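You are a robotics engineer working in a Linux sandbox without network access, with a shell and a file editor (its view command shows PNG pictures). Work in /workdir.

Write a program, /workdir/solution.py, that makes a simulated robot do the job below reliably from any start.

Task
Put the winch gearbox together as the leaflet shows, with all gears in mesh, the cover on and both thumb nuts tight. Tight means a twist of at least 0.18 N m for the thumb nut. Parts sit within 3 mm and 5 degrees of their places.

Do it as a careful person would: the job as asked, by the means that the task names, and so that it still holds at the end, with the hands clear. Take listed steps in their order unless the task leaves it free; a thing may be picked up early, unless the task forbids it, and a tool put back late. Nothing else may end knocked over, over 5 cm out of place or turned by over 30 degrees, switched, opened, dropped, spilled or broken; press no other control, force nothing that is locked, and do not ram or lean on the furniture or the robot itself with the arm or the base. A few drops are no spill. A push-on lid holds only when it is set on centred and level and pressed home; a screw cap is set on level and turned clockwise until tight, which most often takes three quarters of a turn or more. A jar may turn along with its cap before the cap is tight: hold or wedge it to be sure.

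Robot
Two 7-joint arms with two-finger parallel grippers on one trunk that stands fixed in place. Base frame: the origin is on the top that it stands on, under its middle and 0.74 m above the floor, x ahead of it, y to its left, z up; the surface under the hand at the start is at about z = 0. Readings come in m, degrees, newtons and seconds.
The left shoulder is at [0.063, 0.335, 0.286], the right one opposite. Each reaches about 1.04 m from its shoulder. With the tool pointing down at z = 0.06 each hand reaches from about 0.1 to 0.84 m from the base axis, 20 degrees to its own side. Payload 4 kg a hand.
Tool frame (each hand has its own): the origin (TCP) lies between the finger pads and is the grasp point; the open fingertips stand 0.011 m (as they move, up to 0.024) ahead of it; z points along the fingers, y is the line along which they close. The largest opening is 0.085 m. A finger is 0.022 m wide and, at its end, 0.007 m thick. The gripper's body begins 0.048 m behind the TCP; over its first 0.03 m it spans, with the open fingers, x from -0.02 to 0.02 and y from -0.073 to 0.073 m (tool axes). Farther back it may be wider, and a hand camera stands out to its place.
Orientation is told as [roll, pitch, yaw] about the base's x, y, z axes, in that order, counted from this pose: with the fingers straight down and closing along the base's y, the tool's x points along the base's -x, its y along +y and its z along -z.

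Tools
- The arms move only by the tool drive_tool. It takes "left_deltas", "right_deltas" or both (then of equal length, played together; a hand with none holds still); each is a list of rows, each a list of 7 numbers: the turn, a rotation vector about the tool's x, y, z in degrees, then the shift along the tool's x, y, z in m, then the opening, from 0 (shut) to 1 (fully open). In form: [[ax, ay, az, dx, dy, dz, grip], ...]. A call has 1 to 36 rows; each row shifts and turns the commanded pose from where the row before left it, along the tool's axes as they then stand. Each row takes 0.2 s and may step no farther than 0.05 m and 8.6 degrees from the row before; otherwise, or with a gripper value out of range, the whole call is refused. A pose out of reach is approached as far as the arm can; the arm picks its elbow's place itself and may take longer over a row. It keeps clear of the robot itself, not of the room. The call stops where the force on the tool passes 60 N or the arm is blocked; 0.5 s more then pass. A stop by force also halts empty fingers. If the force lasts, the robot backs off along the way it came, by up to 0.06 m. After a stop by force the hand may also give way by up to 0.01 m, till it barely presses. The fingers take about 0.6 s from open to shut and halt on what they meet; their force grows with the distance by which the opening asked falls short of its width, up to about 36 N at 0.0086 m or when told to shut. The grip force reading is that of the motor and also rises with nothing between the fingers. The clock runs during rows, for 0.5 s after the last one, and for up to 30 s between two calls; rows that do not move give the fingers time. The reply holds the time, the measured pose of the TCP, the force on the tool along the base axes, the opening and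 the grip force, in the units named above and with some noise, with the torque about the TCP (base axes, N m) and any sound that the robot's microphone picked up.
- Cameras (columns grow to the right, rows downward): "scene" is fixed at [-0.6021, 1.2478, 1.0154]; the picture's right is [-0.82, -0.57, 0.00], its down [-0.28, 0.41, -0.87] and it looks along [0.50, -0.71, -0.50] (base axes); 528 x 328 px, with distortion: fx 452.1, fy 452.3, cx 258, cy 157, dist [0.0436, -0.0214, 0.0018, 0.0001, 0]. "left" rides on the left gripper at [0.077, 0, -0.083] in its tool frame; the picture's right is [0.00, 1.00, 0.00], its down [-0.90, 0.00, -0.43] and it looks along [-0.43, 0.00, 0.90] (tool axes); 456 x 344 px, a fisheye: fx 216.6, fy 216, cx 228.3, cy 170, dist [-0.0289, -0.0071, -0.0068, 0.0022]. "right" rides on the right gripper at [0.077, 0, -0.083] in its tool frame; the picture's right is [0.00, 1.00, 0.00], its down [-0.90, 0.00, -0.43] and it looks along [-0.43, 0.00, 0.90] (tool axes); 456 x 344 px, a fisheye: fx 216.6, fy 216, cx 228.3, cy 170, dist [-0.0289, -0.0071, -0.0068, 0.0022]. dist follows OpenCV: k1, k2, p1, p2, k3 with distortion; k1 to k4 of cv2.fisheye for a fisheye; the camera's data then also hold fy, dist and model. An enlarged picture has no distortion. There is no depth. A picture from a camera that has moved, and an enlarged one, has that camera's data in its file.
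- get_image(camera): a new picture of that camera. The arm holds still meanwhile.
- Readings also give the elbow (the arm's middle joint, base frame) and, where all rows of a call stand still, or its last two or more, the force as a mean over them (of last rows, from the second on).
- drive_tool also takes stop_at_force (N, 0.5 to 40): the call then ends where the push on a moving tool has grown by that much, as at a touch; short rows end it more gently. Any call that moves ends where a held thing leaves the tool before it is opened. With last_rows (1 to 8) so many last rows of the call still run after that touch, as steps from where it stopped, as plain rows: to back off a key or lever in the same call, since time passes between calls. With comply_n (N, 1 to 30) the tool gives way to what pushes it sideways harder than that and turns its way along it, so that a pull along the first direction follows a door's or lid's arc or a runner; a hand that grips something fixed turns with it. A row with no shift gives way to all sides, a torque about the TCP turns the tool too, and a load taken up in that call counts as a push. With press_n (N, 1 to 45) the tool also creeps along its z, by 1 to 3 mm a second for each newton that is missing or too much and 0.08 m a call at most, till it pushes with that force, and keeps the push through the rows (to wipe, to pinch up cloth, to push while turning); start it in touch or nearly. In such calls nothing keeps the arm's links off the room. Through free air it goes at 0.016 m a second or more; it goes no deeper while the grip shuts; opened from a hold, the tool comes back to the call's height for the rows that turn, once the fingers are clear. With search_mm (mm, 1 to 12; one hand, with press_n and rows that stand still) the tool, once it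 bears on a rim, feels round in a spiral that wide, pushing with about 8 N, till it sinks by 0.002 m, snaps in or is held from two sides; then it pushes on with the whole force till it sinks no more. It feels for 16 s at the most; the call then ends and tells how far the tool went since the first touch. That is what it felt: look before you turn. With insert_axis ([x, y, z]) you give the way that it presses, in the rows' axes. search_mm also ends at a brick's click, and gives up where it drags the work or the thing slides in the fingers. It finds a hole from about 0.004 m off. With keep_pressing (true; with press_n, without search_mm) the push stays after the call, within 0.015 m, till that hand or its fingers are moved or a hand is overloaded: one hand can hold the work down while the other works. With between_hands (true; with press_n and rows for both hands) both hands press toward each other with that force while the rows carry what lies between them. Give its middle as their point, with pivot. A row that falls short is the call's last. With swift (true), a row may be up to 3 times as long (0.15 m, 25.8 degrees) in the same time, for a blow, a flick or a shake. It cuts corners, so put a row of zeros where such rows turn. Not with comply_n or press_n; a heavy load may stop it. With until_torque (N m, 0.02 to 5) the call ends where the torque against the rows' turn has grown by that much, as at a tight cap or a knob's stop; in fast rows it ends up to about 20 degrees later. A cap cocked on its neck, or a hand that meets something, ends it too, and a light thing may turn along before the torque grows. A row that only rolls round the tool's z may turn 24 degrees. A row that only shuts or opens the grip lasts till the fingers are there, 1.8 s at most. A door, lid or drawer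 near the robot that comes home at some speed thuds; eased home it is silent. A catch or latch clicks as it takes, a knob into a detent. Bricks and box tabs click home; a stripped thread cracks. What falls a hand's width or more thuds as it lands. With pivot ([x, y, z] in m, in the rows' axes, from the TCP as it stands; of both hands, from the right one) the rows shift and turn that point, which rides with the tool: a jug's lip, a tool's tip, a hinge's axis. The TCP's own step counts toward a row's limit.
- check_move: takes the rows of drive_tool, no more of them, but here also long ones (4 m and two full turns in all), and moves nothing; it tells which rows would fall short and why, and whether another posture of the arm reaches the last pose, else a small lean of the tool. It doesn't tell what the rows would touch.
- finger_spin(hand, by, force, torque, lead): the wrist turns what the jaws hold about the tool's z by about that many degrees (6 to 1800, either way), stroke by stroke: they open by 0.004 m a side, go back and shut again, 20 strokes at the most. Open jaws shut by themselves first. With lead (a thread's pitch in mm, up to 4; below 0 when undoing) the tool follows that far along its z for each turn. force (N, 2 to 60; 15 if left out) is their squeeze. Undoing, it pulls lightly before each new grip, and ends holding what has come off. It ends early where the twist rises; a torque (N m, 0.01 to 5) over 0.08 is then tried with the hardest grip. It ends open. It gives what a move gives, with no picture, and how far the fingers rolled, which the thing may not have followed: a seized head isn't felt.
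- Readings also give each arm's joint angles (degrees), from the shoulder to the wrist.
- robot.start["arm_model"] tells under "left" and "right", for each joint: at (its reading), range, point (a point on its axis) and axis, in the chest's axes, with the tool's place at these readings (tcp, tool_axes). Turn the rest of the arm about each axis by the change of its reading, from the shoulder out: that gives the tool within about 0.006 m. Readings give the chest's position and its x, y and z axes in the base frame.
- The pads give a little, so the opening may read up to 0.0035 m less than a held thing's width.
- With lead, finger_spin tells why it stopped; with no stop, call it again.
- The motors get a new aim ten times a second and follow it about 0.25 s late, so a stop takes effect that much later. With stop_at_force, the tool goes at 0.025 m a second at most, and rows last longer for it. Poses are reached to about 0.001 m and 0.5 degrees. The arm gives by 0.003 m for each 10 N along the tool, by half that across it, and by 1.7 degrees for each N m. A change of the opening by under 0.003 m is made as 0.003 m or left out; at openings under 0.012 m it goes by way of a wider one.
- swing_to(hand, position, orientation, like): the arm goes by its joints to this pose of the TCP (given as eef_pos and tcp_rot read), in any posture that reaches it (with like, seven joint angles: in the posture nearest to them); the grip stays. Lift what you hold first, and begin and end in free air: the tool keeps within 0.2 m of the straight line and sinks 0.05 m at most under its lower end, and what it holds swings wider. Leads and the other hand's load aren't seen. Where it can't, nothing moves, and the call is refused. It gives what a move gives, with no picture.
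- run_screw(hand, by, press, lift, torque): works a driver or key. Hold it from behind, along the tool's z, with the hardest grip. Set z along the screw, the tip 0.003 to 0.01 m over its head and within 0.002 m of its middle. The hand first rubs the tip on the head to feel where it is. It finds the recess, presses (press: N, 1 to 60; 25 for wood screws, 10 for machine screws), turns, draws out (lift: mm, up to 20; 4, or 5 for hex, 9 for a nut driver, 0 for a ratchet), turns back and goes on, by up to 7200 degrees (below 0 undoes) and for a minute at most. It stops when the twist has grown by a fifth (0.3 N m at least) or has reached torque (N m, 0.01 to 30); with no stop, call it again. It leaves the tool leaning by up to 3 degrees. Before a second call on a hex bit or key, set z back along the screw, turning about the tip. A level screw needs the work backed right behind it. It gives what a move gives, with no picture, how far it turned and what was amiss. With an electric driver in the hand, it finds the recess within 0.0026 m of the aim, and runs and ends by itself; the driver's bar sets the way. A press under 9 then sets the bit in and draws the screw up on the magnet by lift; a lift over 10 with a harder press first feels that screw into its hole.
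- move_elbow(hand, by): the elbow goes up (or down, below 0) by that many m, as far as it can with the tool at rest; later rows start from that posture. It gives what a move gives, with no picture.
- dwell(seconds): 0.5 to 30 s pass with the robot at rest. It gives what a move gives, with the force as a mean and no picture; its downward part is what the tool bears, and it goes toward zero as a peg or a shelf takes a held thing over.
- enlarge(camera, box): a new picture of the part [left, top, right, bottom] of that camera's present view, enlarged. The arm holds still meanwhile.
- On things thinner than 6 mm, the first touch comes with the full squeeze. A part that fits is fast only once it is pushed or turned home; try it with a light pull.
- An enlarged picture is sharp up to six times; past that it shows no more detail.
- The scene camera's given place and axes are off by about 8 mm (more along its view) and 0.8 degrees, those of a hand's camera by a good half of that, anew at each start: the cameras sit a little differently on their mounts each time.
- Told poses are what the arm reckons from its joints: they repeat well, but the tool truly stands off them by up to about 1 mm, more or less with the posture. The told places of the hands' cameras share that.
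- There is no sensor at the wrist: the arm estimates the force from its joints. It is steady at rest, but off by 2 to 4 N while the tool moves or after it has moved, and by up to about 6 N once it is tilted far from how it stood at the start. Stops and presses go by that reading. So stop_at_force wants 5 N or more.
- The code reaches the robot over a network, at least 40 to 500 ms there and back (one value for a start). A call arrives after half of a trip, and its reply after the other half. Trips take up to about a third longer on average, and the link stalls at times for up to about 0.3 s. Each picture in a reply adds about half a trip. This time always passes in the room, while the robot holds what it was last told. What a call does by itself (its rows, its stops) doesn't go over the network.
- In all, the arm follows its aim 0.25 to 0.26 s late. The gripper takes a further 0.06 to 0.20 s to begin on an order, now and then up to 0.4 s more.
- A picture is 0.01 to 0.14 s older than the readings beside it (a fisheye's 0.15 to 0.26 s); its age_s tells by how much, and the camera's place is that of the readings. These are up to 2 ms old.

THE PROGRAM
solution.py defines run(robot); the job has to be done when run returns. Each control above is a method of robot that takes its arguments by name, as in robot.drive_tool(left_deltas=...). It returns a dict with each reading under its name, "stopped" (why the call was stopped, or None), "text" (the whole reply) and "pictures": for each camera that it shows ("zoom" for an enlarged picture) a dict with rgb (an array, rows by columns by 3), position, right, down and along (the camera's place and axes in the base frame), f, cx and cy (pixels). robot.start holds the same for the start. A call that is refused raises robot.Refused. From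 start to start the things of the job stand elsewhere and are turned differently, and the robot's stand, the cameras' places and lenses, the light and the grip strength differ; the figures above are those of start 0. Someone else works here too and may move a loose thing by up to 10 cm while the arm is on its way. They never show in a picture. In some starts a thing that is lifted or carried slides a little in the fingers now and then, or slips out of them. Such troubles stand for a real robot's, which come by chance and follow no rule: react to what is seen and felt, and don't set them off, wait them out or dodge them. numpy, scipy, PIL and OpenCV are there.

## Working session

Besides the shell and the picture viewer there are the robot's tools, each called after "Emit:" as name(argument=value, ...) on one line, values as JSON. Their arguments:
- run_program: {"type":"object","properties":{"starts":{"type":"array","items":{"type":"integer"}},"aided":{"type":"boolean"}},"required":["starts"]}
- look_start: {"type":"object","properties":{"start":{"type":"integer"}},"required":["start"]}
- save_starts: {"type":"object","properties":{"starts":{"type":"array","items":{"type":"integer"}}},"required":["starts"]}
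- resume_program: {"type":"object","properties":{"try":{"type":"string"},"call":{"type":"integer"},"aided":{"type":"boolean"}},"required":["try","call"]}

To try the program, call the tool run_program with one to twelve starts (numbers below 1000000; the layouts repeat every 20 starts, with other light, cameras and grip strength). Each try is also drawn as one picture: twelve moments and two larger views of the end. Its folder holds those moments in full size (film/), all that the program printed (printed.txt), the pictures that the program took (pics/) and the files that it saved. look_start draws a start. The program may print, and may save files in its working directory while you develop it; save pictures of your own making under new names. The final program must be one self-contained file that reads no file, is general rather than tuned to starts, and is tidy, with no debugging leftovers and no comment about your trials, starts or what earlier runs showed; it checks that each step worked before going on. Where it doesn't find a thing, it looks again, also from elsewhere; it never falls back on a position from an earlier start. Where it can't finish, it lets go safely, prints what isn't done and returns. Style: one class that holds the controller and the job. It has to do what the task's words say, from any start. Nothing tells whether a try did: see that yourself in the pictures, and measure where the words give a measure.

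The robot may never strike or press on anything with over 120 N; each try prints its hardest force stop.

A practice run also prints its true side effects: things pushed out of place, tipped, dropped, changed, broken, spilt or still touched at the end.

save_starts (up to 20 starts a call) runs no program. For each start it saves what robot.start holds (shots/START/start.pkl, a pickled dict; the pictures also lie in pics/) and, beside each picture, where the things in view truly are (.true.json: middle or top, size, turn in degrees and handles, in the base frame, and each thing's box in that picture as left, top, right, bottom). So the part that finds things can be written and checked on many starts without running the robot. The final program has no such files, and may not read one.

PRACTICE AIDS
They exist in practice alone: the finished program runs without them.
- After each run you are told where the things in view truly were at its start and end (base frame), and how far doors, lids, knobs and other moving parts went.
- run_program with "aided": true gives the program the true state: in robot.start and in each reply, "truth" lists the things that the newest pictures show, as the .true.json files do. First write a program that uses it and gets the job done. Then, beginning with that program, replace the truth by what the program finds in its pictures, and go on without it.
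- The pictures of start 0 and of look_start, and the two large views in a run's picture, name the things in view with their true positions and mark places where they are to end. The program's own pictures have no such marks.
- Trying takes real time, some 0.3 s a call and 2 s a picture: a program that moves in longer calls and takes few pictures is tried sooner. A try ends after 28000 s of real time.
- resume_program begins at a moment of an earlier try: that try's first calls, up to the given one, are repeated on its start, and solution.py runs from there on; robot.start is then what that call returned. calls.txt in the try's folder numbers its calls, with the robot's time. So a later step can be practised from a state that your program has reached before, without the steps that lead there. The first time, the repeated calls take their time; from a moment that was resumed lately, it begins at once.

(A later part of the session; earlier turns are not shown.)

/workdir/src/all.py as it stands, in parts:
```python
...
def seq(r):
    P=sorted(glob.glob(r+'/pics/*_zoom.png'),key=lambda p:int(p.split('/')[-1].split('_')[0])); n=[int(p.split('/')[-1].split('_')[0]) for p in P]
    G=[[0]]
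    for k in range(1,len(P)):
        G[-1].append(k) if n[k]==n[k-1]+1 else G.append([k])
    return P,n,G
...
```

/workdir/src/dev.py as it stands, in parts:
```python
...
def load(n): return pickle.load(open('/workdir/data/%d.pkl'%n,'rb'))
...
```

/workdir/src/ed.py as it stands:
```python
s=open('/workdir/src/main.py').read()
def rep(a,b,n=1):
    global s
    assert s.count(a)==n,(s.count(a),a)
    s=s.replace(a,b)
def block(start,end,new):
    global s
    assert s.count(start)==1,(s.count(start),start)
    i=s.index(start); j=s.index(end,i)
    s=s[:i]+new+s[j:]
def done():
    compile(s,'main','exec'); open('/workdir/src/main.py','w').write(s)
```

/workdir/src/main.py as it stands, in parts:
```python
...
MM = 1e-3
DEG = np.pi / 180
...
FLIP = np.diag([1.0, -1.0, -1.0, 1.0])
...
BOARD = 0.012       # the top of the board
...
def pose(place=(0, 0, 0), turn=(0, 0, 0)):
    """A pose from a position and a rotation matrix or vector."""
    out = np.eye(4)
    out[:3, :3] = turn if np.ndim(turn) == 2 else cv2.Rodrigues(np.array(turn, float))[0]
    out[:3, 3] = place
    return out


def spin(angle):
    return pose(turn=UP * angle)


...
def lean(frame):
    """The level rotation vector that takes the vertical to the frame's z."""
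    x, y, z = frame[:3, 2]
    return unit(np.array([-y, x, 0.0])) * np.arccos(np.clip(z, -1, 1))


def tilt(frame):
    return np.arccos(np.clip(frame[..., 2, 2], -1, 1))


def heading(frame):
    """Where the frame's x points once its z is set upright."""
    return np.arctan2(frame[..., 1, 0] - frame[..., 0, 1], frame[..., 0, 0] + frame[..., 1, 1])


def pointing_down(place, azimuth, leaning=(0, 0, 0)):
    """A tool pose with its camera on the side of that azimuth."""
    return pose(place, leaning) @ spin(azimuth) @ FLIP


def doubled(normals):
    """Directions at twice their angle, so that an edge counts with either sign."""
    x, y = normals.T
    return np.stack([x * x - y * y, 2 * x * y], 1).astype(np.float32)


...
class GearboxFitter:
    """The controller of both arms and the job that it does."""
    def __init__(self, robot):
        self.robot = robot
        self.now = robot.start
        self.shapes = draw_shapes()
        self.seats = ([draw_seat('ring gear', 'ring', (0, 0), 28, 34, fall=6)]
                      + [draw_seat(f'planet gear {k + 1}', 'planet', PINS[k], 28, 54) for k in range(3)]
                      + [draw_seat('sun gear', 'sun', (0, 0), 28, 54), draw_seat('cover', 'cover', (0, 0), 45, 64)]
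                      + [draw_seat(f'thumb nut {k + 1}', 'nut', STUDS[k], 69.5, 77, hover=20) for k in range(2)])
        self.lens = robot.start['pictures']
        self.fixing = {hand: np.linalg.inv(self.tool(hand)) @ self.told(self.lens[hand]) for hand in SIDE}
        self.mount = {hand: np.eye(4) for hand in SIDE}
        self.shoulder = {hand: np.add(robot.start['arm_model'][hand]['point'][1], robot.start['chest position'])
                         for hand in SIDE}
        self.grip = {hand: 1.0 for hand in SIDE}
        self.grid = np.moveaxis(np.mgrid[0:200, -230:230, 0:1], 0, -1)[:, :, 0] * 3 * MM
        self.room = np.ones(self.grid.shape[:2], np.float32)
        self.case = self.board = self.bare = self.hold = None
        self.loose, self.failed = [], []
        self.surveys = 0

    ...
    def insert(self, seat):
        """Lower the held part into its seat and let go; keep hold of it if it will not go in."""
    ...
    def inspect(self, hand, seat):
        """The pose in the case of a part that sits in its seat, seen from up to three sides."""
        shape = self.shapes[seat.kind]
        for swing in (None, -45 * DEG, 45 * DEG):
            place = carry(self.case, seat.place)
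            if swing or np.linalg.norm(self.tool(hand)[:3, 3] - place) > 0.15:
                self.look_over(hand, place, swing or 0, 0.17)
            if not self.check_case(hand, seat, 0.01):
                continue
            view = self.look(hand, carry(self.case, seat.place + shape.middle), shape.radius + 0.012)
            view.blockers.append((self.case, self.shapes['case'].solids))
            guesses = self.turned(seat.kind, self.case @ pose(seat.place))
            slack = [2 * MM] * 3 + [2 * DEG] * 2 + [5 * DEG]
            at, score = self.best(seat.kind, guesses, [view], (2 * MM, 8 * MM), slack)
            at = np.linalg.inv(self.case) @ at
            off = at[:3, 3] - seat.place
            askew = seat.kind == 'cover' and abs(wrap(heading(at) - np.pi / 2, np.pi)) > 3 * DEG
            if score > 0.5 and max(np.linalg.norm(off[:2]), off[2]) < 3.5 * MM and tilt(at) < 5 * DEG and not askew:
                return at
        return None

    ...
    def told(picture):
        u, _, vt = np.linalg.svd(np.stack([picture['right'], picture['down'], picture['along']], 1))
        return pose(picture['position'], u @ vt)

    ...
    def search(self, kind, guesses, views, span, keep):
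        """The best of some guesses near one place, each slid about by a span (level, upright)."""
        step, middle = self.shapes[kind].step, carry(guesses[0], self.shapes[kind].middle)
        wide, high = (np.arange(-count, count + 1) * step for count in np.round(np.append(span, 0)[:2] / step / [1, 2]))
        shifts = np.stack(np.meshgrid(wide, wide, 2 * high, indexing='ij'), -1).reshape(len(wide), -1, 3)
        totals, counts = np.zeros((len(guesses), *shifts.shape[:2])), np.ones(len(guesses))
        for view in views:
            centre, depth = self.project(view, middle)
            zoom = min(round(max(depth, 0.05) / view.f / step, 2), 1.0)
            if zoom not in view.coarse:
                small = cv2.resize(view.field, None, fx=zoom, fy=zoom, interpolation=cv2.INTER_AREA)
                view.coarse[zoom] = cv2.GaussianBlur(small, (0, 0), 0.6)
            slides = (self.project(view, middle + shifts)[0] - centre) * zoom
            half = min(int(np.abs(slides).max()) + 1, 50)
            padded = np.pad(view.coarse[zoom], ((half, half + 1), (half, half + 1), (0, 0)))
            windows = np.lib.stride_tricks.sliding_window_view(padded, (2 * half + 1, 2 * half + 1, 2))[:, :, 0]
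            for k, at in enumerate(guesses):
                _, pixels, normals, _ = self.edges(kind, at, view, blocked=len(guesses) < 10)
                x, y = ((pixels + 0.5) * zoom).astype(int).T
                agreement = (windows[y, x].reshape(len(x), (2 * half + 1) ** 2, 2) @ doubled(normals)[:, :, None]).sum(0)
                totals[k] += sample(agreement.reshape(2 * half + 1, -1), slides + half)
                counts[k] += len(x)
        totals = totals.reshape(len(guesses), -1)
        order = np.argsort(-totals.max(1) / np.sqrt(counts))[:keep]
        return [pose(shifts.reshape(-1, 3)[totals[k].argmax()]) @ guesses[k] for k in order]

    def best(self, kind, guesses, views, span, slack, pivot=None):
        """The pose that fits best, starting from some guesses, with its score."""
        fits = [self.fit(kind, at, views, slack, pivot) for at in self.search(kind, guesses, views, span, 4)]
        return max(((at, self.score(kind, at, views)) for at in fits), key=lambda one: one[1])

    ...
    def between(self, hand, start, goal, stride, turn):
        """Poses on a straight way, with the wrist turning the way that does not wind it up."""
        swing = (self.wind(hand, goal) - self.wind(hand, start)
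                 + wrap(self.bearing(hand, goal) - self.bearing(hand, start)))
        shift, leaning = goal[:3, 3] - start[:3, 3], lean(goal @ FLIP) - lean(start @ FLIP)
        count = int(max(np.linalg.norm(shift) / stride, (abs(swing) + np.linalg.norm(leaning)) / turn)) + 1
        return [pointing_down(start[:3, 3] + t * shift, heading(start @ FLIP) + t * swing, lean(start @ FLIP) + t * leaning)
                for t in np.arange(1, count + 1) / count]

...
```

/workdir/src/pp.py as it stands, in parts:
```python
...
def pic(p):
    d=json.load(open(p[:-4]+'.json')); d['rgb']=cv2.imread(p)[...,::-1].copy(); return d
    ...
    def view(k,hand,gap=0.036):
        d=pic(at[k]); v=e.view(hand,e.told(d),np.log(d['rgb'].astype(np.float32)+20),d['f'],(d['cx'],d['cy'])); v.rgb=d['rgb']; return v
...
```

```bash
cd /workdir/src; sed -n '1051p;1262p' main.py; cat > /tmp/e3.py <<'EOF'
import sys; sys.path.insert(0,'/workdir/src')
from ed import *
rep("np.moveaxis(np.mgrid[0:200, -230:230, 0:1], 0, -1)[:, :, 0] * 3 * MM","np.dstack(np.mgrid[0:200, -230:230, 0:1]) * 3 * MM")
rep("""            if score > 0.5 and max(np.linalg.norm(off[:2]), off[2]) < 3.5 * MM and tilt(at) < 5 * DEG and not askew:
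""","""            placed = np.linalg.norm(off[:2]) < 4 * MM and off[2] < 3.5 * MM and tilt(at) < 5 * DEG and not askew
            if placed and score > 0.5:
""")
rep("""                agreement = (windows[y, x].reshape(len(x), (2 * half + 1) ** 2, 2) @ doubled(normals)[:, :, None]).sum(0)
""","""                patches = windows[y, x].reshape(len(x), (2 * half + 1) ** 2, 2)
                agreement = (patches @ doubled(normals)[:, :, None]).sum(0)
""")
rep("""        return [pointing_down(start[:3, 3] + t * shift, heading(start @ FLIP) + t * swing, lean(start @ FLIP) + t * leaning)
""","""        first = start @ FLIP
        return [pointing_down(first[:3, 3] + t * shift, heading(first) + t * swing, lean(first) + t * leaning)
""")
done()
EOF
python3 /tmp/e3.py; python3 -c "
import numpy as np
a=np.stack(np.meshgrid(np.arange(200), np.arange(-230, 230), [0], indexing='ij'), -1)[:, :, 0]*3*1e-3; b=np.dstack(np.mgrid[0:200, -230:230, 0:1])*3*1e-3; print(a.shape,b.shape,(a==b).all(),b.flags['C_CONTIGUOUS'])"; diff main_v6.py main.py; python3 p2.py | grep -v True | tail -4; cp main.py main_v7.py; cp main.py ../solution.py; md5sum ../solution.py
```

```text
                agreement = (windows[y, x].reshape(len(x), (2 * half + 1) ** 2, 2) @ doubled(normals)[:, :, None]).sum(0)
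        return [pointing_down(start[:3, 3] + t * shift, heading(start @ FLIP) + t * swing, lean(start @ FLIP) + t * leaning)
(200, 460, 3) (200, 460, 3) True True
222c222
<         self.grid = np.stack(np.meshgrid(np.arange(200), np.arange(-230, 230), [0], indexing='ij'), -1)[:, :, 0] * 3 * MM
---
>         self.grid = np.dstack(np.mgrid[0:200, -230:230, 0:1]) * 3 * MM
279c279
<         for tries in range(4):
---
>         for tries in range(5):
283c283
<                 found = self.examine(hand, part, 0.025 * tries)
---
>                 found = self.examine(hand, part, tries)
308a309
>             self.failed.append(grasp.tool)
432c433
<         shape, views = self.shapes[seat.kind], []
---
>         shape = self.shapes[seat.kind]
439,440c440,441
<             views.append(self.look(hand, carry(self.case, seat.place + shape.middle), shape.radius + 0.012))
<             views[-1].blockers.append((self.case, self.shapes['case'].solids))
---
>             view = self.look(hand, carry(self.case, seat.place + shape.middle), shape.radius + 0.012)
>             view.blockers.append((self.case, self.shapes['case'].solids))
442c443,444
<             at, score = self.best(seat.kind, guesses, views, (2 * MM, 8 * MM), [2 * MM] * 3 + [2 * DEG] * 2 + [5 * DEG])
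---
>             slack = [2 * MM] * 3 + [2 * DEG] * 2 + [5 * DEG]
>             at, score = self.best(seat.kind, guesses, [view], (2 * MM, 8 * MM), slack)
446,447c448,449
<             placed = np.linalg.norm(off[:2]) < 2.5 * MM and off[2] < 3.5 * MM and tilt(at) < 5 * DEG and not askew
<             if placed and score > 0.55 - 0.05 * len(views):
---
>             placed = np.linalg.norm(off[:2]) < 4 * MM and off[2] < 3.5 * MM and tilt(at) < 5 * DEG and not askew
>             if placed and score > 0.5:
753,754c755,756
<     def examine(self, hand, part, leeway):
<         """Look at a loose part from two sides, to learn what it is and how it lies."""
---
>     def examine(self, hand, part, tries):
>         """Look at a loose part from two sides, others at each try, to learn what it is and how it lies."""
757c759
<             self.look_over(hand, middle, side * 50 * DEG, 0.23, 0.02)
---
>             self.look_over(hand, middle, (side * 50 + 20 * np.sin(2 * tries)) * DEG, 0.23, 0.02)
772c774,775
<         if score + leeway < (0.63 if kind == 'nut' else 0.55 if kind in SMALL else 0.45):
---
>         least = (0.63 if kind == 'nut' else 0.55) - 0.025 * tries if kind in SMALL else 0.45
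>         if score < least:
1049c1052,1053
<                 agreement = (windows[y, x].reshape(len(x), (2 * half + 1) ** 2, 2) @ doubled(normals)[:, :, None]).sum(0)
---
>                 patches = windows[y, x].reshape(len(x), (2 * half + 1) ** 2, 2)
>                 agreement = (patches @ doubled(normals)[:, :, None]).sum(0)
1260c1264,1265
<         return [pointing_down(start[:3, 3] + t * shift, heading(start @ FLIP) + t * swing, lean(start @ FLIP) + t * leaning)
---
>         first = start @ FLIP
>         return [pointing_down(first[:3, 3] + t * shift, heading(first) + t * swing, lean(first) + t * leaning)
  206 nut 506 left case 0.63 off [-3.3 -0.3 -5.2] tilt 1.7 s 0.87
  206 nut 506 right case 0.48 off [-1.9  0.1 -0.2] tilt 1.5 s 0.87
  206 nut 509 left case 0.72 off [ 0.9 -0.  -4.8] tilt 2.0 s 0.85
  206 nut 509 right case 0.37 off [-2.8 -2.   0.7] tilt 1.5 s 0.85
9c9f2ba8bf2af064cc5ff89bb4045b8b  ../solution.py
```

Emit:
run_program(starts=[212,213,214,215,216,217,218,219,223,226,238,231])

```text
start 212: the program ran to its end; ended at 652 s after 354 calls; force stops 0; side effects: none; picture: runs/028_start212/film.png
truly, at the start (base frame, m): ring gear middle [0.357, 0.05, 0.02], turned -76.0 degrees; sun gear middle [0.197, 0.207, 0.026], turned 98.0 degrees; planet gear middle [0.348, 0.202, 0.026], turned 116.0 degrees; planet gear middle [0.28, 0.188, 0.026], turned 64.0 degrees; planet gear middle [0.179, -0.192, 0.026], turned -2.0 degrees; gear cover middle [0.347, -0.422, 0.029], turned -171.0 degrees; thumb nut middle [0.183, -0.326, 0.02], turned -141.0 degrees; thumb nut middle [0.205, -0.486, 0.02], turned -154.0 degrees; winch leaflet middle [0.567, -0.072, 0.133], turned -89.0 degrees; winch gear case middle [0.342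, -0.15, 0.051], turned -90.0 degrees; winch board middle [0.312, -0.15, 0.006], turned -90.0 degrees; disc sander plug middle [0.8, -0.008, 0.2], turned 180.0 degrees; disc sander cord middle [0.847, 0.024, 0.148]; red tape gun middle [0.315, -0.625, 0.029], turned 0.0 degrees
truly, at the end (base frame, m): ring gear middle [0.342, -0.15, 0.048], turned -100.0 degrees; sun gear middle [0.342, -0.149, 0.054], turned 80.0 degrees; planet gear middle [0.376, -0.149, 0.054], turned -39.0 degrees; planet gear middle [0.325, -0.12, 0.054], turned 56.0 degrees; planet gear middle [0.325, -0.179, 0.054], turned -14.0 degrees; gear cover middle [0.343, -0.149, 0.074], turned -90.0 degrees; thumb nut middle [0.342, -0.226, 0.083], turned -133.0 degrees; thumb nut middle [0.342, -0.072, 0.083], turned -86.0 degrees; red tape gun middle [0.315, -0.625, 0.029], turned 0.0 degrees; ignition coil box middle [0.302, 0.325, 0.028], turned -84.0 degrees; brake cylinder middle [0.202, 0.32, 0.023], turned -102.0 degrees

start 213: the program ran to its end; ended at 842 s after 385 calls; force stops 0; side effects: none; picture: runs/028_start213/film.png
truly, at the start (base frame, m): ring gear middle [0.371, 0.039, 0.02], turned -87.0 degrees; sun gear middle [0.158, -0.215, 0.014], turned 137.0 degrees; planet gear middle [0.322, 0.167, 0.026], turned -138.0 degrees; planet gear middle [0.251, 0.17, 0.026], turned -68.0 degrees; planet gear middle [0.157, 0.126, 0.02], turned 129.0 degrees; gear cover middle [0.357, -0.402, 0.029], turned -99.0 degrees; thumb nut middle [0.18, -0.146, 0.02], turned -24.0 degrees; thumb nut middle [0.162, -0.408, 0.008], turned 88.0 degrees; winch leaflet middle [0.567, -0.121, 0.133], turned -91.0 degrees; winch gear case middle [0.342,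 -0.15, 0.051], turned -90.0 degrees; winch board middle [0.312, -0.15, 0.006], turned -90.0 degrees; ignition coil box middle [0.302, 0.325, 0.028], turned -84.0 degrees; disc sander plug middle [0.8, -0.008, 0.2], turned 180.0 degrees; brake cylinder middle [0.202, 0.32, 0.023], turned -102.0 degrees
truly, at the end (base frame, m): ring gear middle [0.342, -0.149, 0.048], turned -109.0 degrees; planet gear middle [0.376, -0.149, 0.054], turned 173.0 degrees; planet gear middle [0.325, -0.12, 0.054], turned -88.0 degrees; planet gear middle [0.325, -0.179, 0.054], turned -42.0 degrees; gear cover middle [0.343, -0.149, 0.074], turned -90.0 degrees; thumb nut middle [0.342, -0.072, 0.083], turned -66.0 degrees; thumb nut middle [0.342, -0.226, 0.083], turned 112.0 degrees; red tape gun middle [0.315, -0.625, 0.029], turned 0.0 degrees; ignition coil box middle [0.302, 0.325, 0.028], turned -84.0 degrees; brake cylinder middle [0.202, 0.32, 0.023], turned -102.0 degrees

start 214: the program ran to its end; ended at 782 s after 372 calls; force stops 0; side effects: none; picture: runs/028_start214/film.png
truly, at the start (base frame, m): ring gear middle [0.363, 0.061, 0.02], turned -5.0 degrees; sun gear middle [0.184, -0.259, 0.026], turned 134.0 degrees; planet gear middle [0.264, 0.169, 0.026], turned -16.0 degrees; planet gear middle [0.343, 0.232, 0.021], turned 112.0 degrees; planet gear middle [0.232, 0.085, 0.026], turned -16.0 degrees; gear cover middle [0.366, -0.399, 0.029], turned 91.0 degrees; thumb nut middle [0.222, -0.055, 0.02], turned -169.0 degrees; thumb nut middle [0.236, -0.34, 0.02], turned -57.0 degrees; ignition coil box middle [0.302, 0.325, 0.028], turned -84.0 degrees; winch leaflet middle [0.563, -0.273, 0.133], turned -90.0 degrees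; winch gear case middle [0.342, -0.15, 0.051], turned -90.0 degrees; winch board middle [0.312, -0.15, 0.006], turned -90.0 degrees; brake cylinder middle [0.202, 0.32, 0.023], turned -102.0 degrees; disc sander plug middle [0.8, -0.008, 0.2], turned 180.0 degrees; disc sander cord middle [0.847, 0.024, 0.148]
truly, at the end (base frame, m): ring gear middle [0.342, -0.15, 0.048], turned 6.0 degrees; planet gear middle [0.324, -0.12, 0.054], turned 112.0 degrees; planet gear middle [0.325, -0.179, 0.054], turned -4.0 degrees; planet gear middle [0.375, -0.15, 0.054], turned -102.0 degrees; gear cover middle [0.342, -0.149, 0.074], turned 90.0 degrees; thumb nut middle [0.341, -0.073, 0.083], turned 150.0 degrees; thumb nut middle [0.341, -0.227, 0.083], turned -107.0 degrees; red tape gun middle [0.315, -0.625, 0.029], turned 0.0 degrees; ignition coil box middle [0.302, 0.325, 0.028], turned -84.0 degrees; brake cylinder middle [0.202, 0.32, 0.023], turned -102.0 degrees; winch leaflet middle [0.563, -0.273, 0.133], turned -90.0 degrees

start 215: the program ran to its end; ended at 831 s after 407 calls; force stops 0; side effects: none; picture: runs/028_start215/film.png
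truly, at the start (base frame, m): ring gear middle [0.357, 0.05, 0.02], turned -76.0 degrees; sun gear middle [0.161, 0.134, 0.019], turned 16.0 degrees; planet gear middle [0.341, 0.19, 0.026], turned -6.0 degrees; planet gear middle [0.277, 0.16, 0.026], turned -53.0 degrees; planet gear middle [0.141, -0.216, 0.014], turned -56.0 degrees; gear cover middle [0.306, -0.408, 0.029], turned 162.0 degrees; thumb nut middle [0.22, -0.085, 0.02], turned 31.0 degrees; thumb nut middle [0.213, -0.134, 0.02], turned -178.0 degrees; winch leaflet middle [0.564, -0.18, 0.133], turned -90.0 degrees; winch gear case middle [0.342, -0.15, 0.051], turned -90.0 degrees; winch board middle [0.312, -0.15, 0.006], turned -90.0 degrees; ignition coil box middle [0.302, 0.325, 0.028], turned -84.0 degrees; cordless polisher trigger middle [0.9, -0.282, 0.308], slid to -0.0 (shut 0.0, open 0.006); cordless polisher middle [0.9, -0.251, 0.294], turned -180.0 degrees
truly, at the end (base frame, m): ring gear middle [0.342, -0.15, 0.048], turned -99.0 degrees; sun gear middle [0.342, -0.15, 0.054], turned 49.0 degrees; planet gear middle [0.376, -0.15, 0.054], turned -64.0 degrees; planet gear middle [0.324, -0.18, 0.054], turned -110.0 degrees; planet gear middle [0.325, -0.121, 0.054], turned 33.0 degrees; gear cover middle [0.342, -0.149, 0.074], turned 90.0 degrees; thumb nut middle [0.342, -0.073, 0.083], turned -11.0 degrees; thumb nut middle [0.342, -0.227, 0.083], turned 131.0 degrees; red tape gun middle [0.315, -0.625, 0.029], turned 0.0 degrees; ignition coil box middle [0.302, 0.325, 0.028], turned -84.0 degrees; brake cylinder middle [0.202, 0.32, 0.023], turned -102.0 degrees
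truly, parts that move: cordless polisher trigger slides from 0 (shut) to 6 (open) mm: -0 at the start, -0 to -0 on the way, -0 at the end

start 216: the program ran to its end; ended at 868 s after 440 calls; force stops 0; side effects: none; picture: runs/028_start216/film.png
truly, at the start (base frame, m): ring gear middle [0.288, 0.058, 0.02], turned -10.0 degrees; sun gear middle [0.092, -0.224, 0.014], turned -110.0 degrees; planet gear middle [0.371, 0.173, 0.026], turned 71.0 degrees; planet gear middle [0.264, 0.198, 0.026], turned -168.0 degrees; planet gear middle [0.129, -0.1, 0.026], turned 30.0 degrees; gear cover middle [0.287, -0.417, 0.029], turned -77.0 degrees; thumb nut middle [0.159, -0.262, 0.02], turned 162.0 degrees; thumb nut middle [0.161, -0.335, 0.02], turned 121.0 degrees; winch leaflet middle [0.529, -0.149, 0.133], turned -91.0 degrees; disc sander plug middle [0.75, -0.008, 0.2], turned 180.0 degrees; cordless polisher middle [0.85, -0.251, 0.294], turned -180.0 degrees; battery pack middle [0.85, -0.25, 0.172], turned -180.0 degrees; disc sander cord middle [0.797, 0.024, 0.148]; winch gear case middle [0.292, -0.15, 0.051], turned -90.0 degrees; red tape gun middle [0.265, -0.625, 0.029], turned 0.0 degrees; ignition coil box middle [0.252, 0.325, 0.028], turned -84.0 degrees
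truly, at the end (base frame, m): ring gear middle [0.292, -0.15, 0.048], turned -31.0 degrees; sun gear middle [0.292, -0.149, 0.054], turned -163.0 degrees; planet gear middle [0.275, -0.179, 0.054], turned -38.0 degrees; planet gear middle [0.275, -0.12, 0.054], turned -135.0 degrees; planet gear middle [0.326, -0.15, 0.054], turned 176.0 degrees; gear cover middle [0.292, -0.15, 0.074], turned -91.0 degrees; thumb nut middle [0.292, -0.073, 0.083], turned 120.0 degrees; thumb nut middle [0.292, -0.227, 0.083], turned 119.0 degrees; red tape gun middle [0.265, -0.625, 0.029], turned 0.0 degrees; ignition coil box middle [0.252, 0.325, 0.028], turned -84.0 degrees; brake cylinder middle [0.152, 0.32, 0.023], turned -102.0 degrees

start 217: the program ran to its end; ended at 972 s after 457 calls; force stops 0; side effects: none; picture: runs/028_start217/film.png
truly, at the start (base frame, m): ring gear middle [0.357, 0.15, 0.02], turned -76.0 degrees; sun gear middle [0.197, 0.277, 0.026], turned 127.0 degrees; planet gear middle [0.422, 0.307, 0.026], turned 83.0 degrees; planet gear middle [0.273, 0.271, 0.026], turned -98.0 degrees; planet gear middle [0.165, 0.038, 0.021], turned 82.0 degrees; gear cover middle [0.312, -0.294, 0.029], turned 119.0 degrees; thumb nut middle [0.207, -0.108, 0.02], turned -174.0 degrees; thumb nut middle [0.166, -0.232, 0.01], turned 117.0 degrees; winch gear case middle [0.342, -0.05, 0.051], turned -90.0 degrees; winch leaflet middle [0.571, -0.049, 0.133], turned -93.0 degrees; winch board middle [0.312, -0.05, 0.006], turned -90.0 degrees; ignition coil box middle [0.302, 0.425, 0.028], turned -84.0 degrees; brake cylinder middle [0.202, 0.42, 0.023], turned -102.0 degrees
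truly, at the end (base frame, m): ring gear middle [0.342, -0.05, 0.048], turned -102.0 degrees; sun gear middle [0.342, -0.049, 0.054], turned 53.0 degrees; planet gear middle [0.325, -0.02, 0.054], turned 51.0 degrees; planet gear middle [0.376, -0.049, 0.054], turned 123.0 degrees; planet gear middle [0.325, -0.079, 0.054], turned 27.0 degrees; gear cover middle [0.343, -0.05, 0.074], turned 90.0 degrees; thumb nut middle [0.342, 0.028, 0.083], turned 162.0 degrees; thumb nut middle [0.342, -0.126, 0.083], turned 82.0 degrees; red tape gun middle [0.315, -0.525, 0.029], turned 0.0 degrees; ignition coil box middle [0.302, 0.425, 0.028], turned -84.0 degrees; brake cylinder middle [0.202, 0.42, 0.023], turned -102.0 degrees

start 218: the program ran to its end; ended at 902 s after 445 calls; force stops 0; side effects: none; picture: runs/028_start218/film.png
truly, at the start (base frame, m): ring gear middle [0.307, 0.0, 0.02], turned -76.0 degrees; sun gear middle [0.138, -0.269, 0.026], turned -29.0 degrees; planet gear middle [0.334, 0.182, 0.021], turned 163.0 degrees; planet gear middle [0.223, 0.182, 0.021], turned 144.0 degrees; planet gear middle [0.104, 0.061, 0.019], turned 113.0 degrees; gear cover middle [0.275, -0.432, 0.029], turned -97.0 degrees; thumb nut middle [0.094, -0.162, 0.008], turned 136.0 degrees; thumb nut middle [0.09, -0.434, 0.008], turned -77.0 degrees; winch leaflet middle [0.528, -0.234, 0.133], turned -93.0 degrees; winch gear case middle [0.292, -0.2, 0.051], turned -90.0 degrees; disc sander plug middle [0.75, -0.058, 0.2], turned 180.0 degrees; ignition coil box middle [0.252, 0.275, 0.028], turned -84.0 degrees; winch board middle [0.262, -0.2, 0.006], turned -90.0 degrees; cordless polisher middle [0.85, -0.301, 0.294],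 turned -180.0 degrees; cordless polisher anvil middle [0.85, -0.401, 0.353], turned to -0.0 degrees (shut 0.0, open 360.0); disc sander cord middle [0.797, -0.026, 0.148]
truly, at the end (base frame, m): ring gear middle [0.292, -0.201, 0.048], turned -100.0 degrees; sun gear middle [0.293, -0.2, 0.054], turned -101.0 degrees; planet gear middle [0.326, -0.2, 0.054], turned 151.0 degrees; planet gear middle [0.275, -0.171, 0.054], turned 153.0 degrees; planet gear middle [0.275, -0.229, 0.054], turned 129.0 degrees; gear cover middle [0.292, -0.2, 0.074], turned -89.0 degrees; thumb nut middle [0.292, -0.123, 0.083], turned 134.0 degrees; thumb nut middle [0.292, -0.277, 0.083], turned -26.0 degrees; red tape gun middle [0.265, -0.675, 0.029], turned 0.0 degrees; ignition coil box middle [0.252, 0.275, 0.028], turned -84.0 degrees; winch leaflet middle [0.528, -0.234, 0.133], turned -93.0 degrees; brake cylinder middle [0.152, 0.27, 0.023], turned -102.0 degrees
truly, parts that move: cordless polisher anvil turns from 0 (shut) to 360 (open) degrees: -0 at the start, -0 to -0 on the way, -0 at the end

start 219: the program ran to its end; ended at 3336 s after 1396 calls; force stops 0; side effects: none; picture: runs/028_start219/film.png
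truly, at the start (base frame, m): ring gear middle [0.357, 0.05, 0.02], turned -76.0 degrees; sun gear middle [0.178, -0.029, 0.026], turned 163.0 degrees; planet gear middle [0.403, 0.23, 0.022], turned 104.0 degrees; planet gear middle [0.304, 0.206, 0.026], turned 84.0 degrees; planet gear middle [0.184, 0.167, 0.026], turned -47.0 degrees; gear cover middle [0.29, -0.404, 0.029], turned 5.0 degrees; thumb nut middle [0.154, -0.298, 0.008], turned 81.0 degrees; thumb nut middle [0.186, -0.237, 0.02], turned -40.0 degrees; winch leaflet middle [0.573, -0.173, 0.133], turned -87.0 degrees; winch gear case middle [0.342, -0.15, 0.051], turned -90.0 degrees; winch board middle [0.312, -0.15, 0.006], turned -90.0 degrees; ignition coil box middle [0.302, 0.325, 0.028], turned -84.0 degrees; brake cylinder middle [0.202, 0.32, 0.023], turned -102.0 degrees
truly, at the end (base frame, m): ring gear middle [0.343, -0.15, 0.048], turned -49.0 degrees; sun gear middle [0.342, -0.15, 0.054], turned 112.0 degrees; planet gear middle [0.359, -0.122, 0.054], turned 41.0 degrees; planet gear middle [0.309, -0.15, 0.054], turned -103.0 degrees; planet gear middle [0.359, -0.181, 0.054], turned -148.0 degrees; gear cover middle [0.343, -0.15, 0.074], turned 90.0 degrees; thumb nut middle [0.125, -0.347, 0.008], turned -163.0 degrees; thumb nut middle [0.342, -0.227, 0.083], turned -12.0 degrees; red tape gun middle [0.315, -0.625, 0.029], turned 0.0 degrees; ignition coil box middle [0.302, 0.325, 0.028], turned -84.0 degrees; brake cylinder middle [0.202, 0.32, 0.023], turned -102.0 degrees
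Stopped: no thumb nut 2 was found. Not done: thumb nut 2.

start 223: the program ran to its end; ended at 958 s after 433 calls; force stops 0; side effects: none; picture: runs/028_start223/film.png
truly, at the start (base frame, m): ring gear middle [0.357, 0.15, 0.02], turned -76.0 degrees; sun gear middle [0.164, 0.02, 0.02], turned 59.0 degrees; planet gear middle [0.445, 0.287, 0.026], turned 135.0 degrees; planet gear middle [0.31, 0.286, 0.026], turned -42.0 degrees; planet gear middle [0.197, 0.119, 0.026], turned 102.0 degrees; gear cover middle [0.352, -0.285, 0.029], turned -72.0 degrees; thumb nut middle [0.187, -0.351, 0.02], turned -98.0 degrees; thumb nut middle [0.139, -0.255, 0.008], turned 98.0 degrees; winch leaflet middle [0.566, -0.048, 0.133], turned -89.0 degrees; winch gear case middle [0.342, -0.05, 0.051], turned -90.0 degrees; winch board middle [0.312, -0.05, 0.006], turned -90.0 degrees; ignition coil box middle [0.302, 0.425, 0.028], turned -84.0 degrees; disc sander plug middle [0.8, 0.092, 0.2], turned 180.0 degrees; brake cylinder middle [0.202, 0.42, 0.023], turned -102.0 degrees; disc sander cord middle [0.847, 0.124, 0.148]; red tape gun middle [0.315, -0.525, 0.029], turned 0.0 degrees
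truly, at the end (base frame, m): ring gear middle [0.342, -0.05, 0.048], turned -102.0 degrees; sun gear middle [0.341, -0.05, 0.054], turned -34.0 degrees; planet gear middle [0.325, -0.079, 0.054], turned 75.0 degrees; planet gear middle [0.325, -0.021, 0.054], turned -94.0 degrees; planet gear middle [0.376, -0.05, 0.054], turned 50.0 degrees; gear cover middle [0.342, -0.05, 0.074], turned -90.0 degrees; thumb nut middle [0.342, 0.027, 0.083], turned -150.0 degrees; thumb nut middle [0.342, -0.127, 0.083], turned 123.0 degrees; red tape gun middle [0.315, -0.525, 0.029], turned 0.0 degrees; ignition coil box middle [0.302, 0.425, 0.028], turned -84.0 degrees; brake cylinder middle [0.202, 0.42, 0.023], turned -102.0 degrees

start 226: the program ran to its end; ended at 812 s after 420 calls; force stops 0; side effects: none; picture: runs/028_start226/film.png
truly, at the start (base frame, m): ring gear middle [0.357, 0.2, 0.02], turned -76.0 degrees; sun gear middle [0.191, 0.231, 0.026], turned -21.0 degrees; planet gear middle [0.291, 0.384, 0.021], turned -97.0 degrees; planet gear middle [0.369, 0.337, 0.026], turned -131.0 degrees; planet gear middle [0.221, 0.076, 0.026], turned -2.0 degrees; gear cover middle [0.35, -0.293, 0.029], turned -3.0 degrees; thumb nut middle [0.128, -0.172, 0.008], turned 163.0 degrees; thumb nut middle [0.192, -0.023, 0.02], turned -109.0 degrees; winch gear case middle [0.342, 0.0, 0.051], turned -90.0 degrees; winch leaflet middle [0.576, 0.033, 0.133], turned -93.0 degrees; winch board middle [0.312, 0.0, 0.006], turned -90.0 degrees; ignition coil box middle [0.302, 0.475, 0.028], turned -84.0 degrees; disc sander plug middle [0.8, 0.142, 0.2], turned 180.0 degrees; disc sander cord middle [0.847, 0.174, 0.148]; brake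 cylinder middle [0.202, 0.47, 0.023], turned -102.0 degrees
truly, at the end (base frame, m): ring gear middle [0.342, 0.0, 0.048], turned -99.0 degrees; sun gear middle [0.342, 0.0, 0.054], turned -43.0 degrees; planet gear middle [0.325, -0.029, 0.054], turned -158.0 degrees; planet gear middle [0.376, 0.0, 0.054], turned -133.0 degrees; planet gear middle [0.325, 0.03, 0.054], turned 10.0 degrees; gear cover middle [0.342, 0.0, 0.074], turned -90.0 degrees; thumb nut middle [0.342, -0.077, 0.083], turned -170.0 degrees; thumb nut middle [0.342, 0.077, 0.083], turned -106.0 degrees; red tape gun middle [0.315, -0.475, 0.029], turned 0.0 degrees; ignition coil box middle [0.302, 0.475, 0.028], turned -84.0 degrees; brake cylinder middle [0.202, 0.47, 0.023], turned -102.0 degrees

start 238: the program ran to its end; ended at 896 s after 447 calls; force stops 0; side effects: none; picture: runs/028_start238/film.png
truly, at the start (base frame, m): ring gear middle [0.307, 0.0, 0.02], turned -76.0 degrees; sun gear middle [0.138, -0.269, 0.026], turned -29.0 degrees; planet gear middle [0.334, 0.182, 0.021], turned 163.0 degrees; planet gear middle [0.223, 0.182, 0.021], turned 144.0 degrees; planet gear middle [0.104, 0.061, 0.019], turned 113.0 degrees; gear cover middle [0.275, -0.432, 0.029], turned -97.0 degrees; thumb nut middle [0.094, -0.162, 0.008], turned 136.0 degrees; thumb nut middle [0.09, -0.434, 0.008], turned -77.0 degrees; winch leaflet middle [0.528, -0.234, 0.133], turned -93.0 degrees; ignition coil box middle [0.252, 0.275, 0.028], turned -84.0 degrees; winch gear case middle [0.292, -0.2, 0.051], turned -90.0 degrees; cordless polisher middle [0.85, -0.301, 0.294], turned -180.0 degrees; winch board middle [0.262, -0.2, 0.006], turned -90.0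 degrees; disc sander plug middle [0.75, -0.058, 0.2], turned 180.0 degrees; brake cylinder middle [0.152, 0.27, 0.023], turned -102.0 degrees; cordless polisher anvil middle [0.85, -0.401, 0.353], turned to -0.0 degrees (shut 0.0, open 360.0)
truly, at the end (base frame, m): ring gear middle [0.292, -0.2, 0.048], turned -99.0 degrees; sun gear middle [0.292, -0.199, 0.054], turned -45.0 degrees; planet gear middle [0.326, -0.199, 0.054], turned 34.0 degrees; planet gear middle [0.275, -0.229, 0.054], turned -110.0 degrees; planet gear middle [0.275, -0.17, 0.054], turned 179.0 degrees; gear cover middle [0.293, -0.199, 0.074], turned -90.0 degrees; thumb nut middle [0.292, -0.276, 0.083], turned 109.0 degrees; thumb nut middle [0.292, -0.122, 0.083], turned 6.0 degrees; red tape gun middle [0.265, -0.675, 0.029], turned 0.0 degrees; ignition coil box middle [0.252, 0.275, 0.028], turned -84.0 degrees; winch leaflet middle [0.528, -0.234, 0.133], turned -93.0 degrees; brake cylinder middle [0.152, 0.27, 0.023], turned -102.0 degrees
truly, parts that move: cordless polisher anvil turns from 0 (shut) to 360 (open) degrees: -0 at the start, -0 to -0 on the way, -0 at the end

start 231: the program ran to its end; ended at 1070 s after 473 calls; force stops 0; side effects: none; picture: runs/028_start231/film.png
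truly, at the start (base frame, m): ring gear middle [0.307, 0.2, 0.02], turned -76.0 degrees; sun gear middle [0.128, 0.075, 0.026], turned 131.0 degrees; planet gear middle [0.279, 0.344, 0.026], turned 41.0 degrees; planet gear middle [0.192, 0.366, 0.026], turned -111.0 degrees; planet gear middle [0.117, 0.201, 0.022], turned 153.0 degrees; gear cover middle [0.256, -0.232, 0.029], turned 99.0 degrees; thumb nut middle [0.172, -0.018, 0.02], turned 24.0 degrees; thumb nut middle [0.096, -0.158, 0.008], turned 101.0 degrees; winch leaflet middle [0.515, -0.032, 0.133], turned -89.0 degrees; winch gear case middle [0.292, 0.0, 0.051], turned -90.0 degrees; ignition coil box middle [0.252, 0.475, 0.028], turned -84.0 degrees; winch board middle [0.262, 0.0, 0.006], turned -90.0 degrees; brake cylinder middle [0.152, 0.47, 0.023], turned -102.0 degrees; disc sander plug middle [0.75, 0.142, 0.2], turned 180.0 degrees
truly, at the end (base frame, m): ring gear middle [0.292, 0.0, 0.048], turned -110.0 degrees; planet gear middle [0.275, 0.029, 0.054], turned -20.0 degrees; planet gear middle [0.326, 0.0, 0.054], turned -117.0 degrees; planet gear middle [0.275, -0.029, 0.054], turned -141.0 degrees; gear cover middle [0.292, 0.0, 0.074], turned 90.0 degrees; thumb nut middle [0.292, -0.077, 0.083], turned 71.0 degrees; thumb nut middle [0.292, 0.077, 0.083], turned -36.0 degrees; red tape gun middle [0.265, -0.475, 0.029], turned 0.0 degrees; ignition coil box middle [0.252, 0.475, 0.028], turned -84.0 degrees; brake cylinder middle [0.152, 0.47, 0.023], turned -102.0 degrees
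```

```bash
cd /workdir/src; md5sum ../solution.py main.py; ls ../runs/028_start219/pics | wc -l; python3 - <<'EOF'
import glob
from all import seq
for r in sorted(glob.glob('../runs/028_*')):
    try:
        P,n,G=seq(r); print(r[-3:],len(P),[(n[g[0]],len(g)) for g in G if len(g)>=8][2:], open(r+'/printed.txt').read()[:80])
    except Exception as e: print(r,e)
EOF
grep -h "best inspect planet" ../runs/025_start119/log.txt | cut -c1-120; python3 all.py ../runs/028_start219 55 720 80 ../tmp/s219.png
```

```text
9c9f2ba8bf2af064cc5ff89bb4045b8b  ../solution.py
9c9f2ba8bf2af064cc5ff89bb4045b8b  main.py
1502
212 130 [] 
213 149 [(108, 8)] 
214 135 [] 
215 163 [(220, 8), (230, 8)] 
216 169 [(151, 12)] 
217 178 [(408, 8), (418, 8)] 
218 155 [] 
219 748 [(125, 8), (361, 12), (375, 12), (402, 8), (412, 8), (431, 12), (579, 12), (627, 12), (641, 12), (751, 8), (761, 8), (776, 12), (790, 12), (880, 12), (895, 12), (951, 8), (961, 8), (976, 12), (990, 12), (1097, 12), (1112, 12), (1212, 12), (1226, 12), (1335, 12), (1349, 12), (1446, 12), (1460, 12)] Stopped: no thumb nut 2 was found. Not done: thumb nut 2.

223 169 [(191, 8), (384, 8), (394, 8)] 
226 173 [(123, 12), (205, 8), (216, 8)] 
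231 183 [] 
238 155 [] 
 122  243.6 1187    best inspect planet [0.3745 -0.1501 0.0403 h9.8 t0.3] s0.84 TRUE d[-1.5, -0.1, -0.2] dyaw -0.2 tilt 
 147  293.8 1463    best inspect planet [0.3246 -0.1204 0.0400 h12.7 t0.6] s0.77 TRUE d[-1.2, 0.6, -0.5] dyaw -0.3 tilt 
 171  339.7 1737    best inspect planet [0.3247 -0.1791 0.0407 h10.7 t0.6] s0.74 TRUE d[-1.1, -0.1, 0.2] dyaw -0.3 tilt 
```

View /workdir/tmp/s219.png

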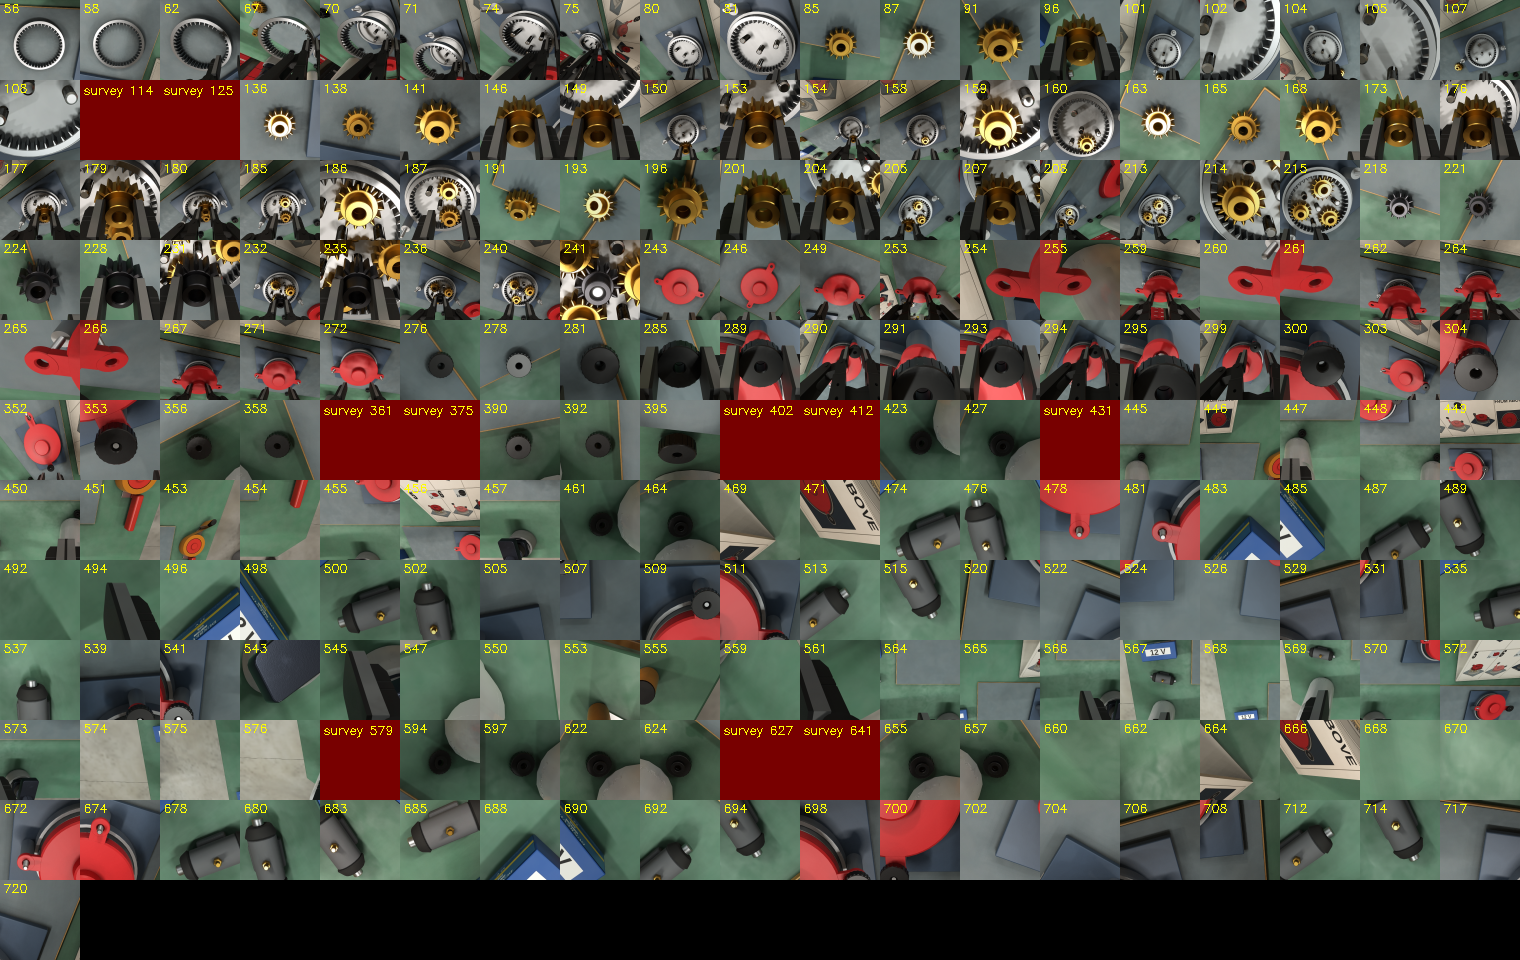

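```bash
cd /workdir/src; python3 - <<'EOF'
import cv2,numpy as np,glob
from all import seq
P,n,G=seq('../runs/028_start219'); at=dict(zip(n,P)); cal=[n[g[0]] for g in G if len(g)==1][:8]
def t(k,s=250):
    i=cv2.resize(cv2.imread(at[k]),(s,s),interpolation=cv2.INTER_AREA); cv2.putText(i,str(k),(3,14),0,0.5,(0,255,255)); return i
K=cal+[81,101,102,104,160,187,215,214,241,240]
cv2.imwrite('../tmp/o.png',np.vstack([np.hstack([t(k) for k in K[j:j+6]]) for j in range(0,18,6)]))
EOF
cat > p4.py <<'EOF'
from pp import *
import sys
for run,case in eval(sys.argv[1]):
    r='/workdir/runs/'+run; start=pickle.load(open(glob.glob('/workdir/shots/*/start.pkl')[0],'rb'))
    e=GearboxFitter(Record(start=start)); P,n,G=seq(r); at=dict(zip(n,P)); cal=[n[g[0]] for g in G if len(g)==1][:8]; out=[]
    for j,k in enumerate(cal):
        d=pic(at[k]); v=e.view('left',e.told(d),np.log(d['rgb'].astype(np.float32)+20),d['f'],(d['cx'],d['cy'])); c=pose((*case,BOARD))
        slack=[5*MM]*3+[DEG,DEG,3*DEG]
        both=e.best('case',[c@spin(a*DEG) for a in (-3,0,3,177,180,183)],[v],(0.025,0.015),slack)
        a=e.best('case',[both[0]],[v],0,slack); b=e.best('case',[both[0]@spin(np.pi)],[v],0,slack)
        if abs(heading(a[0]))>1.5: a,b=b,a
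        out.append('%s%.2f/%.2f'%('!' if abs(heading(both[0]))>1.5 else '',a[1],b[1]))
    print(run[-3:],' '.join(out),flush=True)
EOF
python3 p4.py "[('028_start219',(.342,-.15)),('028_start212',(.342,-.15)),('028_start213',(.342,-.15)),('028_start214',(.342,-.15)),('028_start215',(.342,-.15)),('028_start216',(.292,-.15)),('028_start217',(.342,-.05)),('028_start218',(.292,-.2)),('028_start223',(.342,-.05)),('028_start226',(.342,0)),('028_start231',(.292,0)),('028_start238',(.292,-.2))]"
```

```text
219 0.77/0.76 0.85/0.81 0.82/0.77 0.85/0.79 0.87/0.77 !0.56/0.51 0.74/0.69 0.85/0.78
212 0.81/0.76 0.77/0.71 0.77/0.72 0.81/0.71 0.79/0.75 0.74/0.69 0.84/0.77 0.82/0.74
213 0.81/0.77 0.78/0.72 0.82/0.76 0.83/0.74 0.78/0.74 0.72/0.68 0.83/0.76 0.81/0.71
214 !0.80/0.75 0.79/0.74 0.81/0.75 0.83/0.74 0.79/0.74 0.70/0.66 0.83/0.75 0.81/0.72
215 0.83/0.78 0.82/0.75 0.81/0.76 0.84/0.75 0.75/0.71 0.68/0.63 0.79/0.72 0.78/0.69
216 0.73/0.70 0.85/0.80 0.83/0.76 0.85/0.79 0.86/0.76 0.83/0.79 0.76/0.71 0.86/0.78
217 0.84/0.81 0.82/0.76 0.83/0.78 0.85/0.75 0.78/0.73 0.67/0.62 0.79/0.73 0.82/0.72
218 0.77/0.72 0.36/0.34 0.78/0.72 0.80/0.70 0.77/0.72 0.69/0.65 0.81/0.74 0.79/0.70
223 0.84/0.79 0.79/0.74 0.83/0.76 0.84/0.75 0.81/0.78 0.73/0.67 0.84/0.76 0.83/0.74
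226 0.00/0.00 0.87/0.82 0.81/0.76 0.83/0.75 0.86/0.76 0.83/0.79 0.75/0.70 0.84/0.78
231 0.83/0.79 0.79/0.75 0.80/0.76 0.84/0.75 0.82/0.77 0.71/0.66 0.81/0.75 0.82/0.72
238 0.81/0.77 0.79/0.72 0.82/0.75 0.83/0.73 0.82/0.78 0.74/0.71 0.84/0.79 0.84/0.75
```

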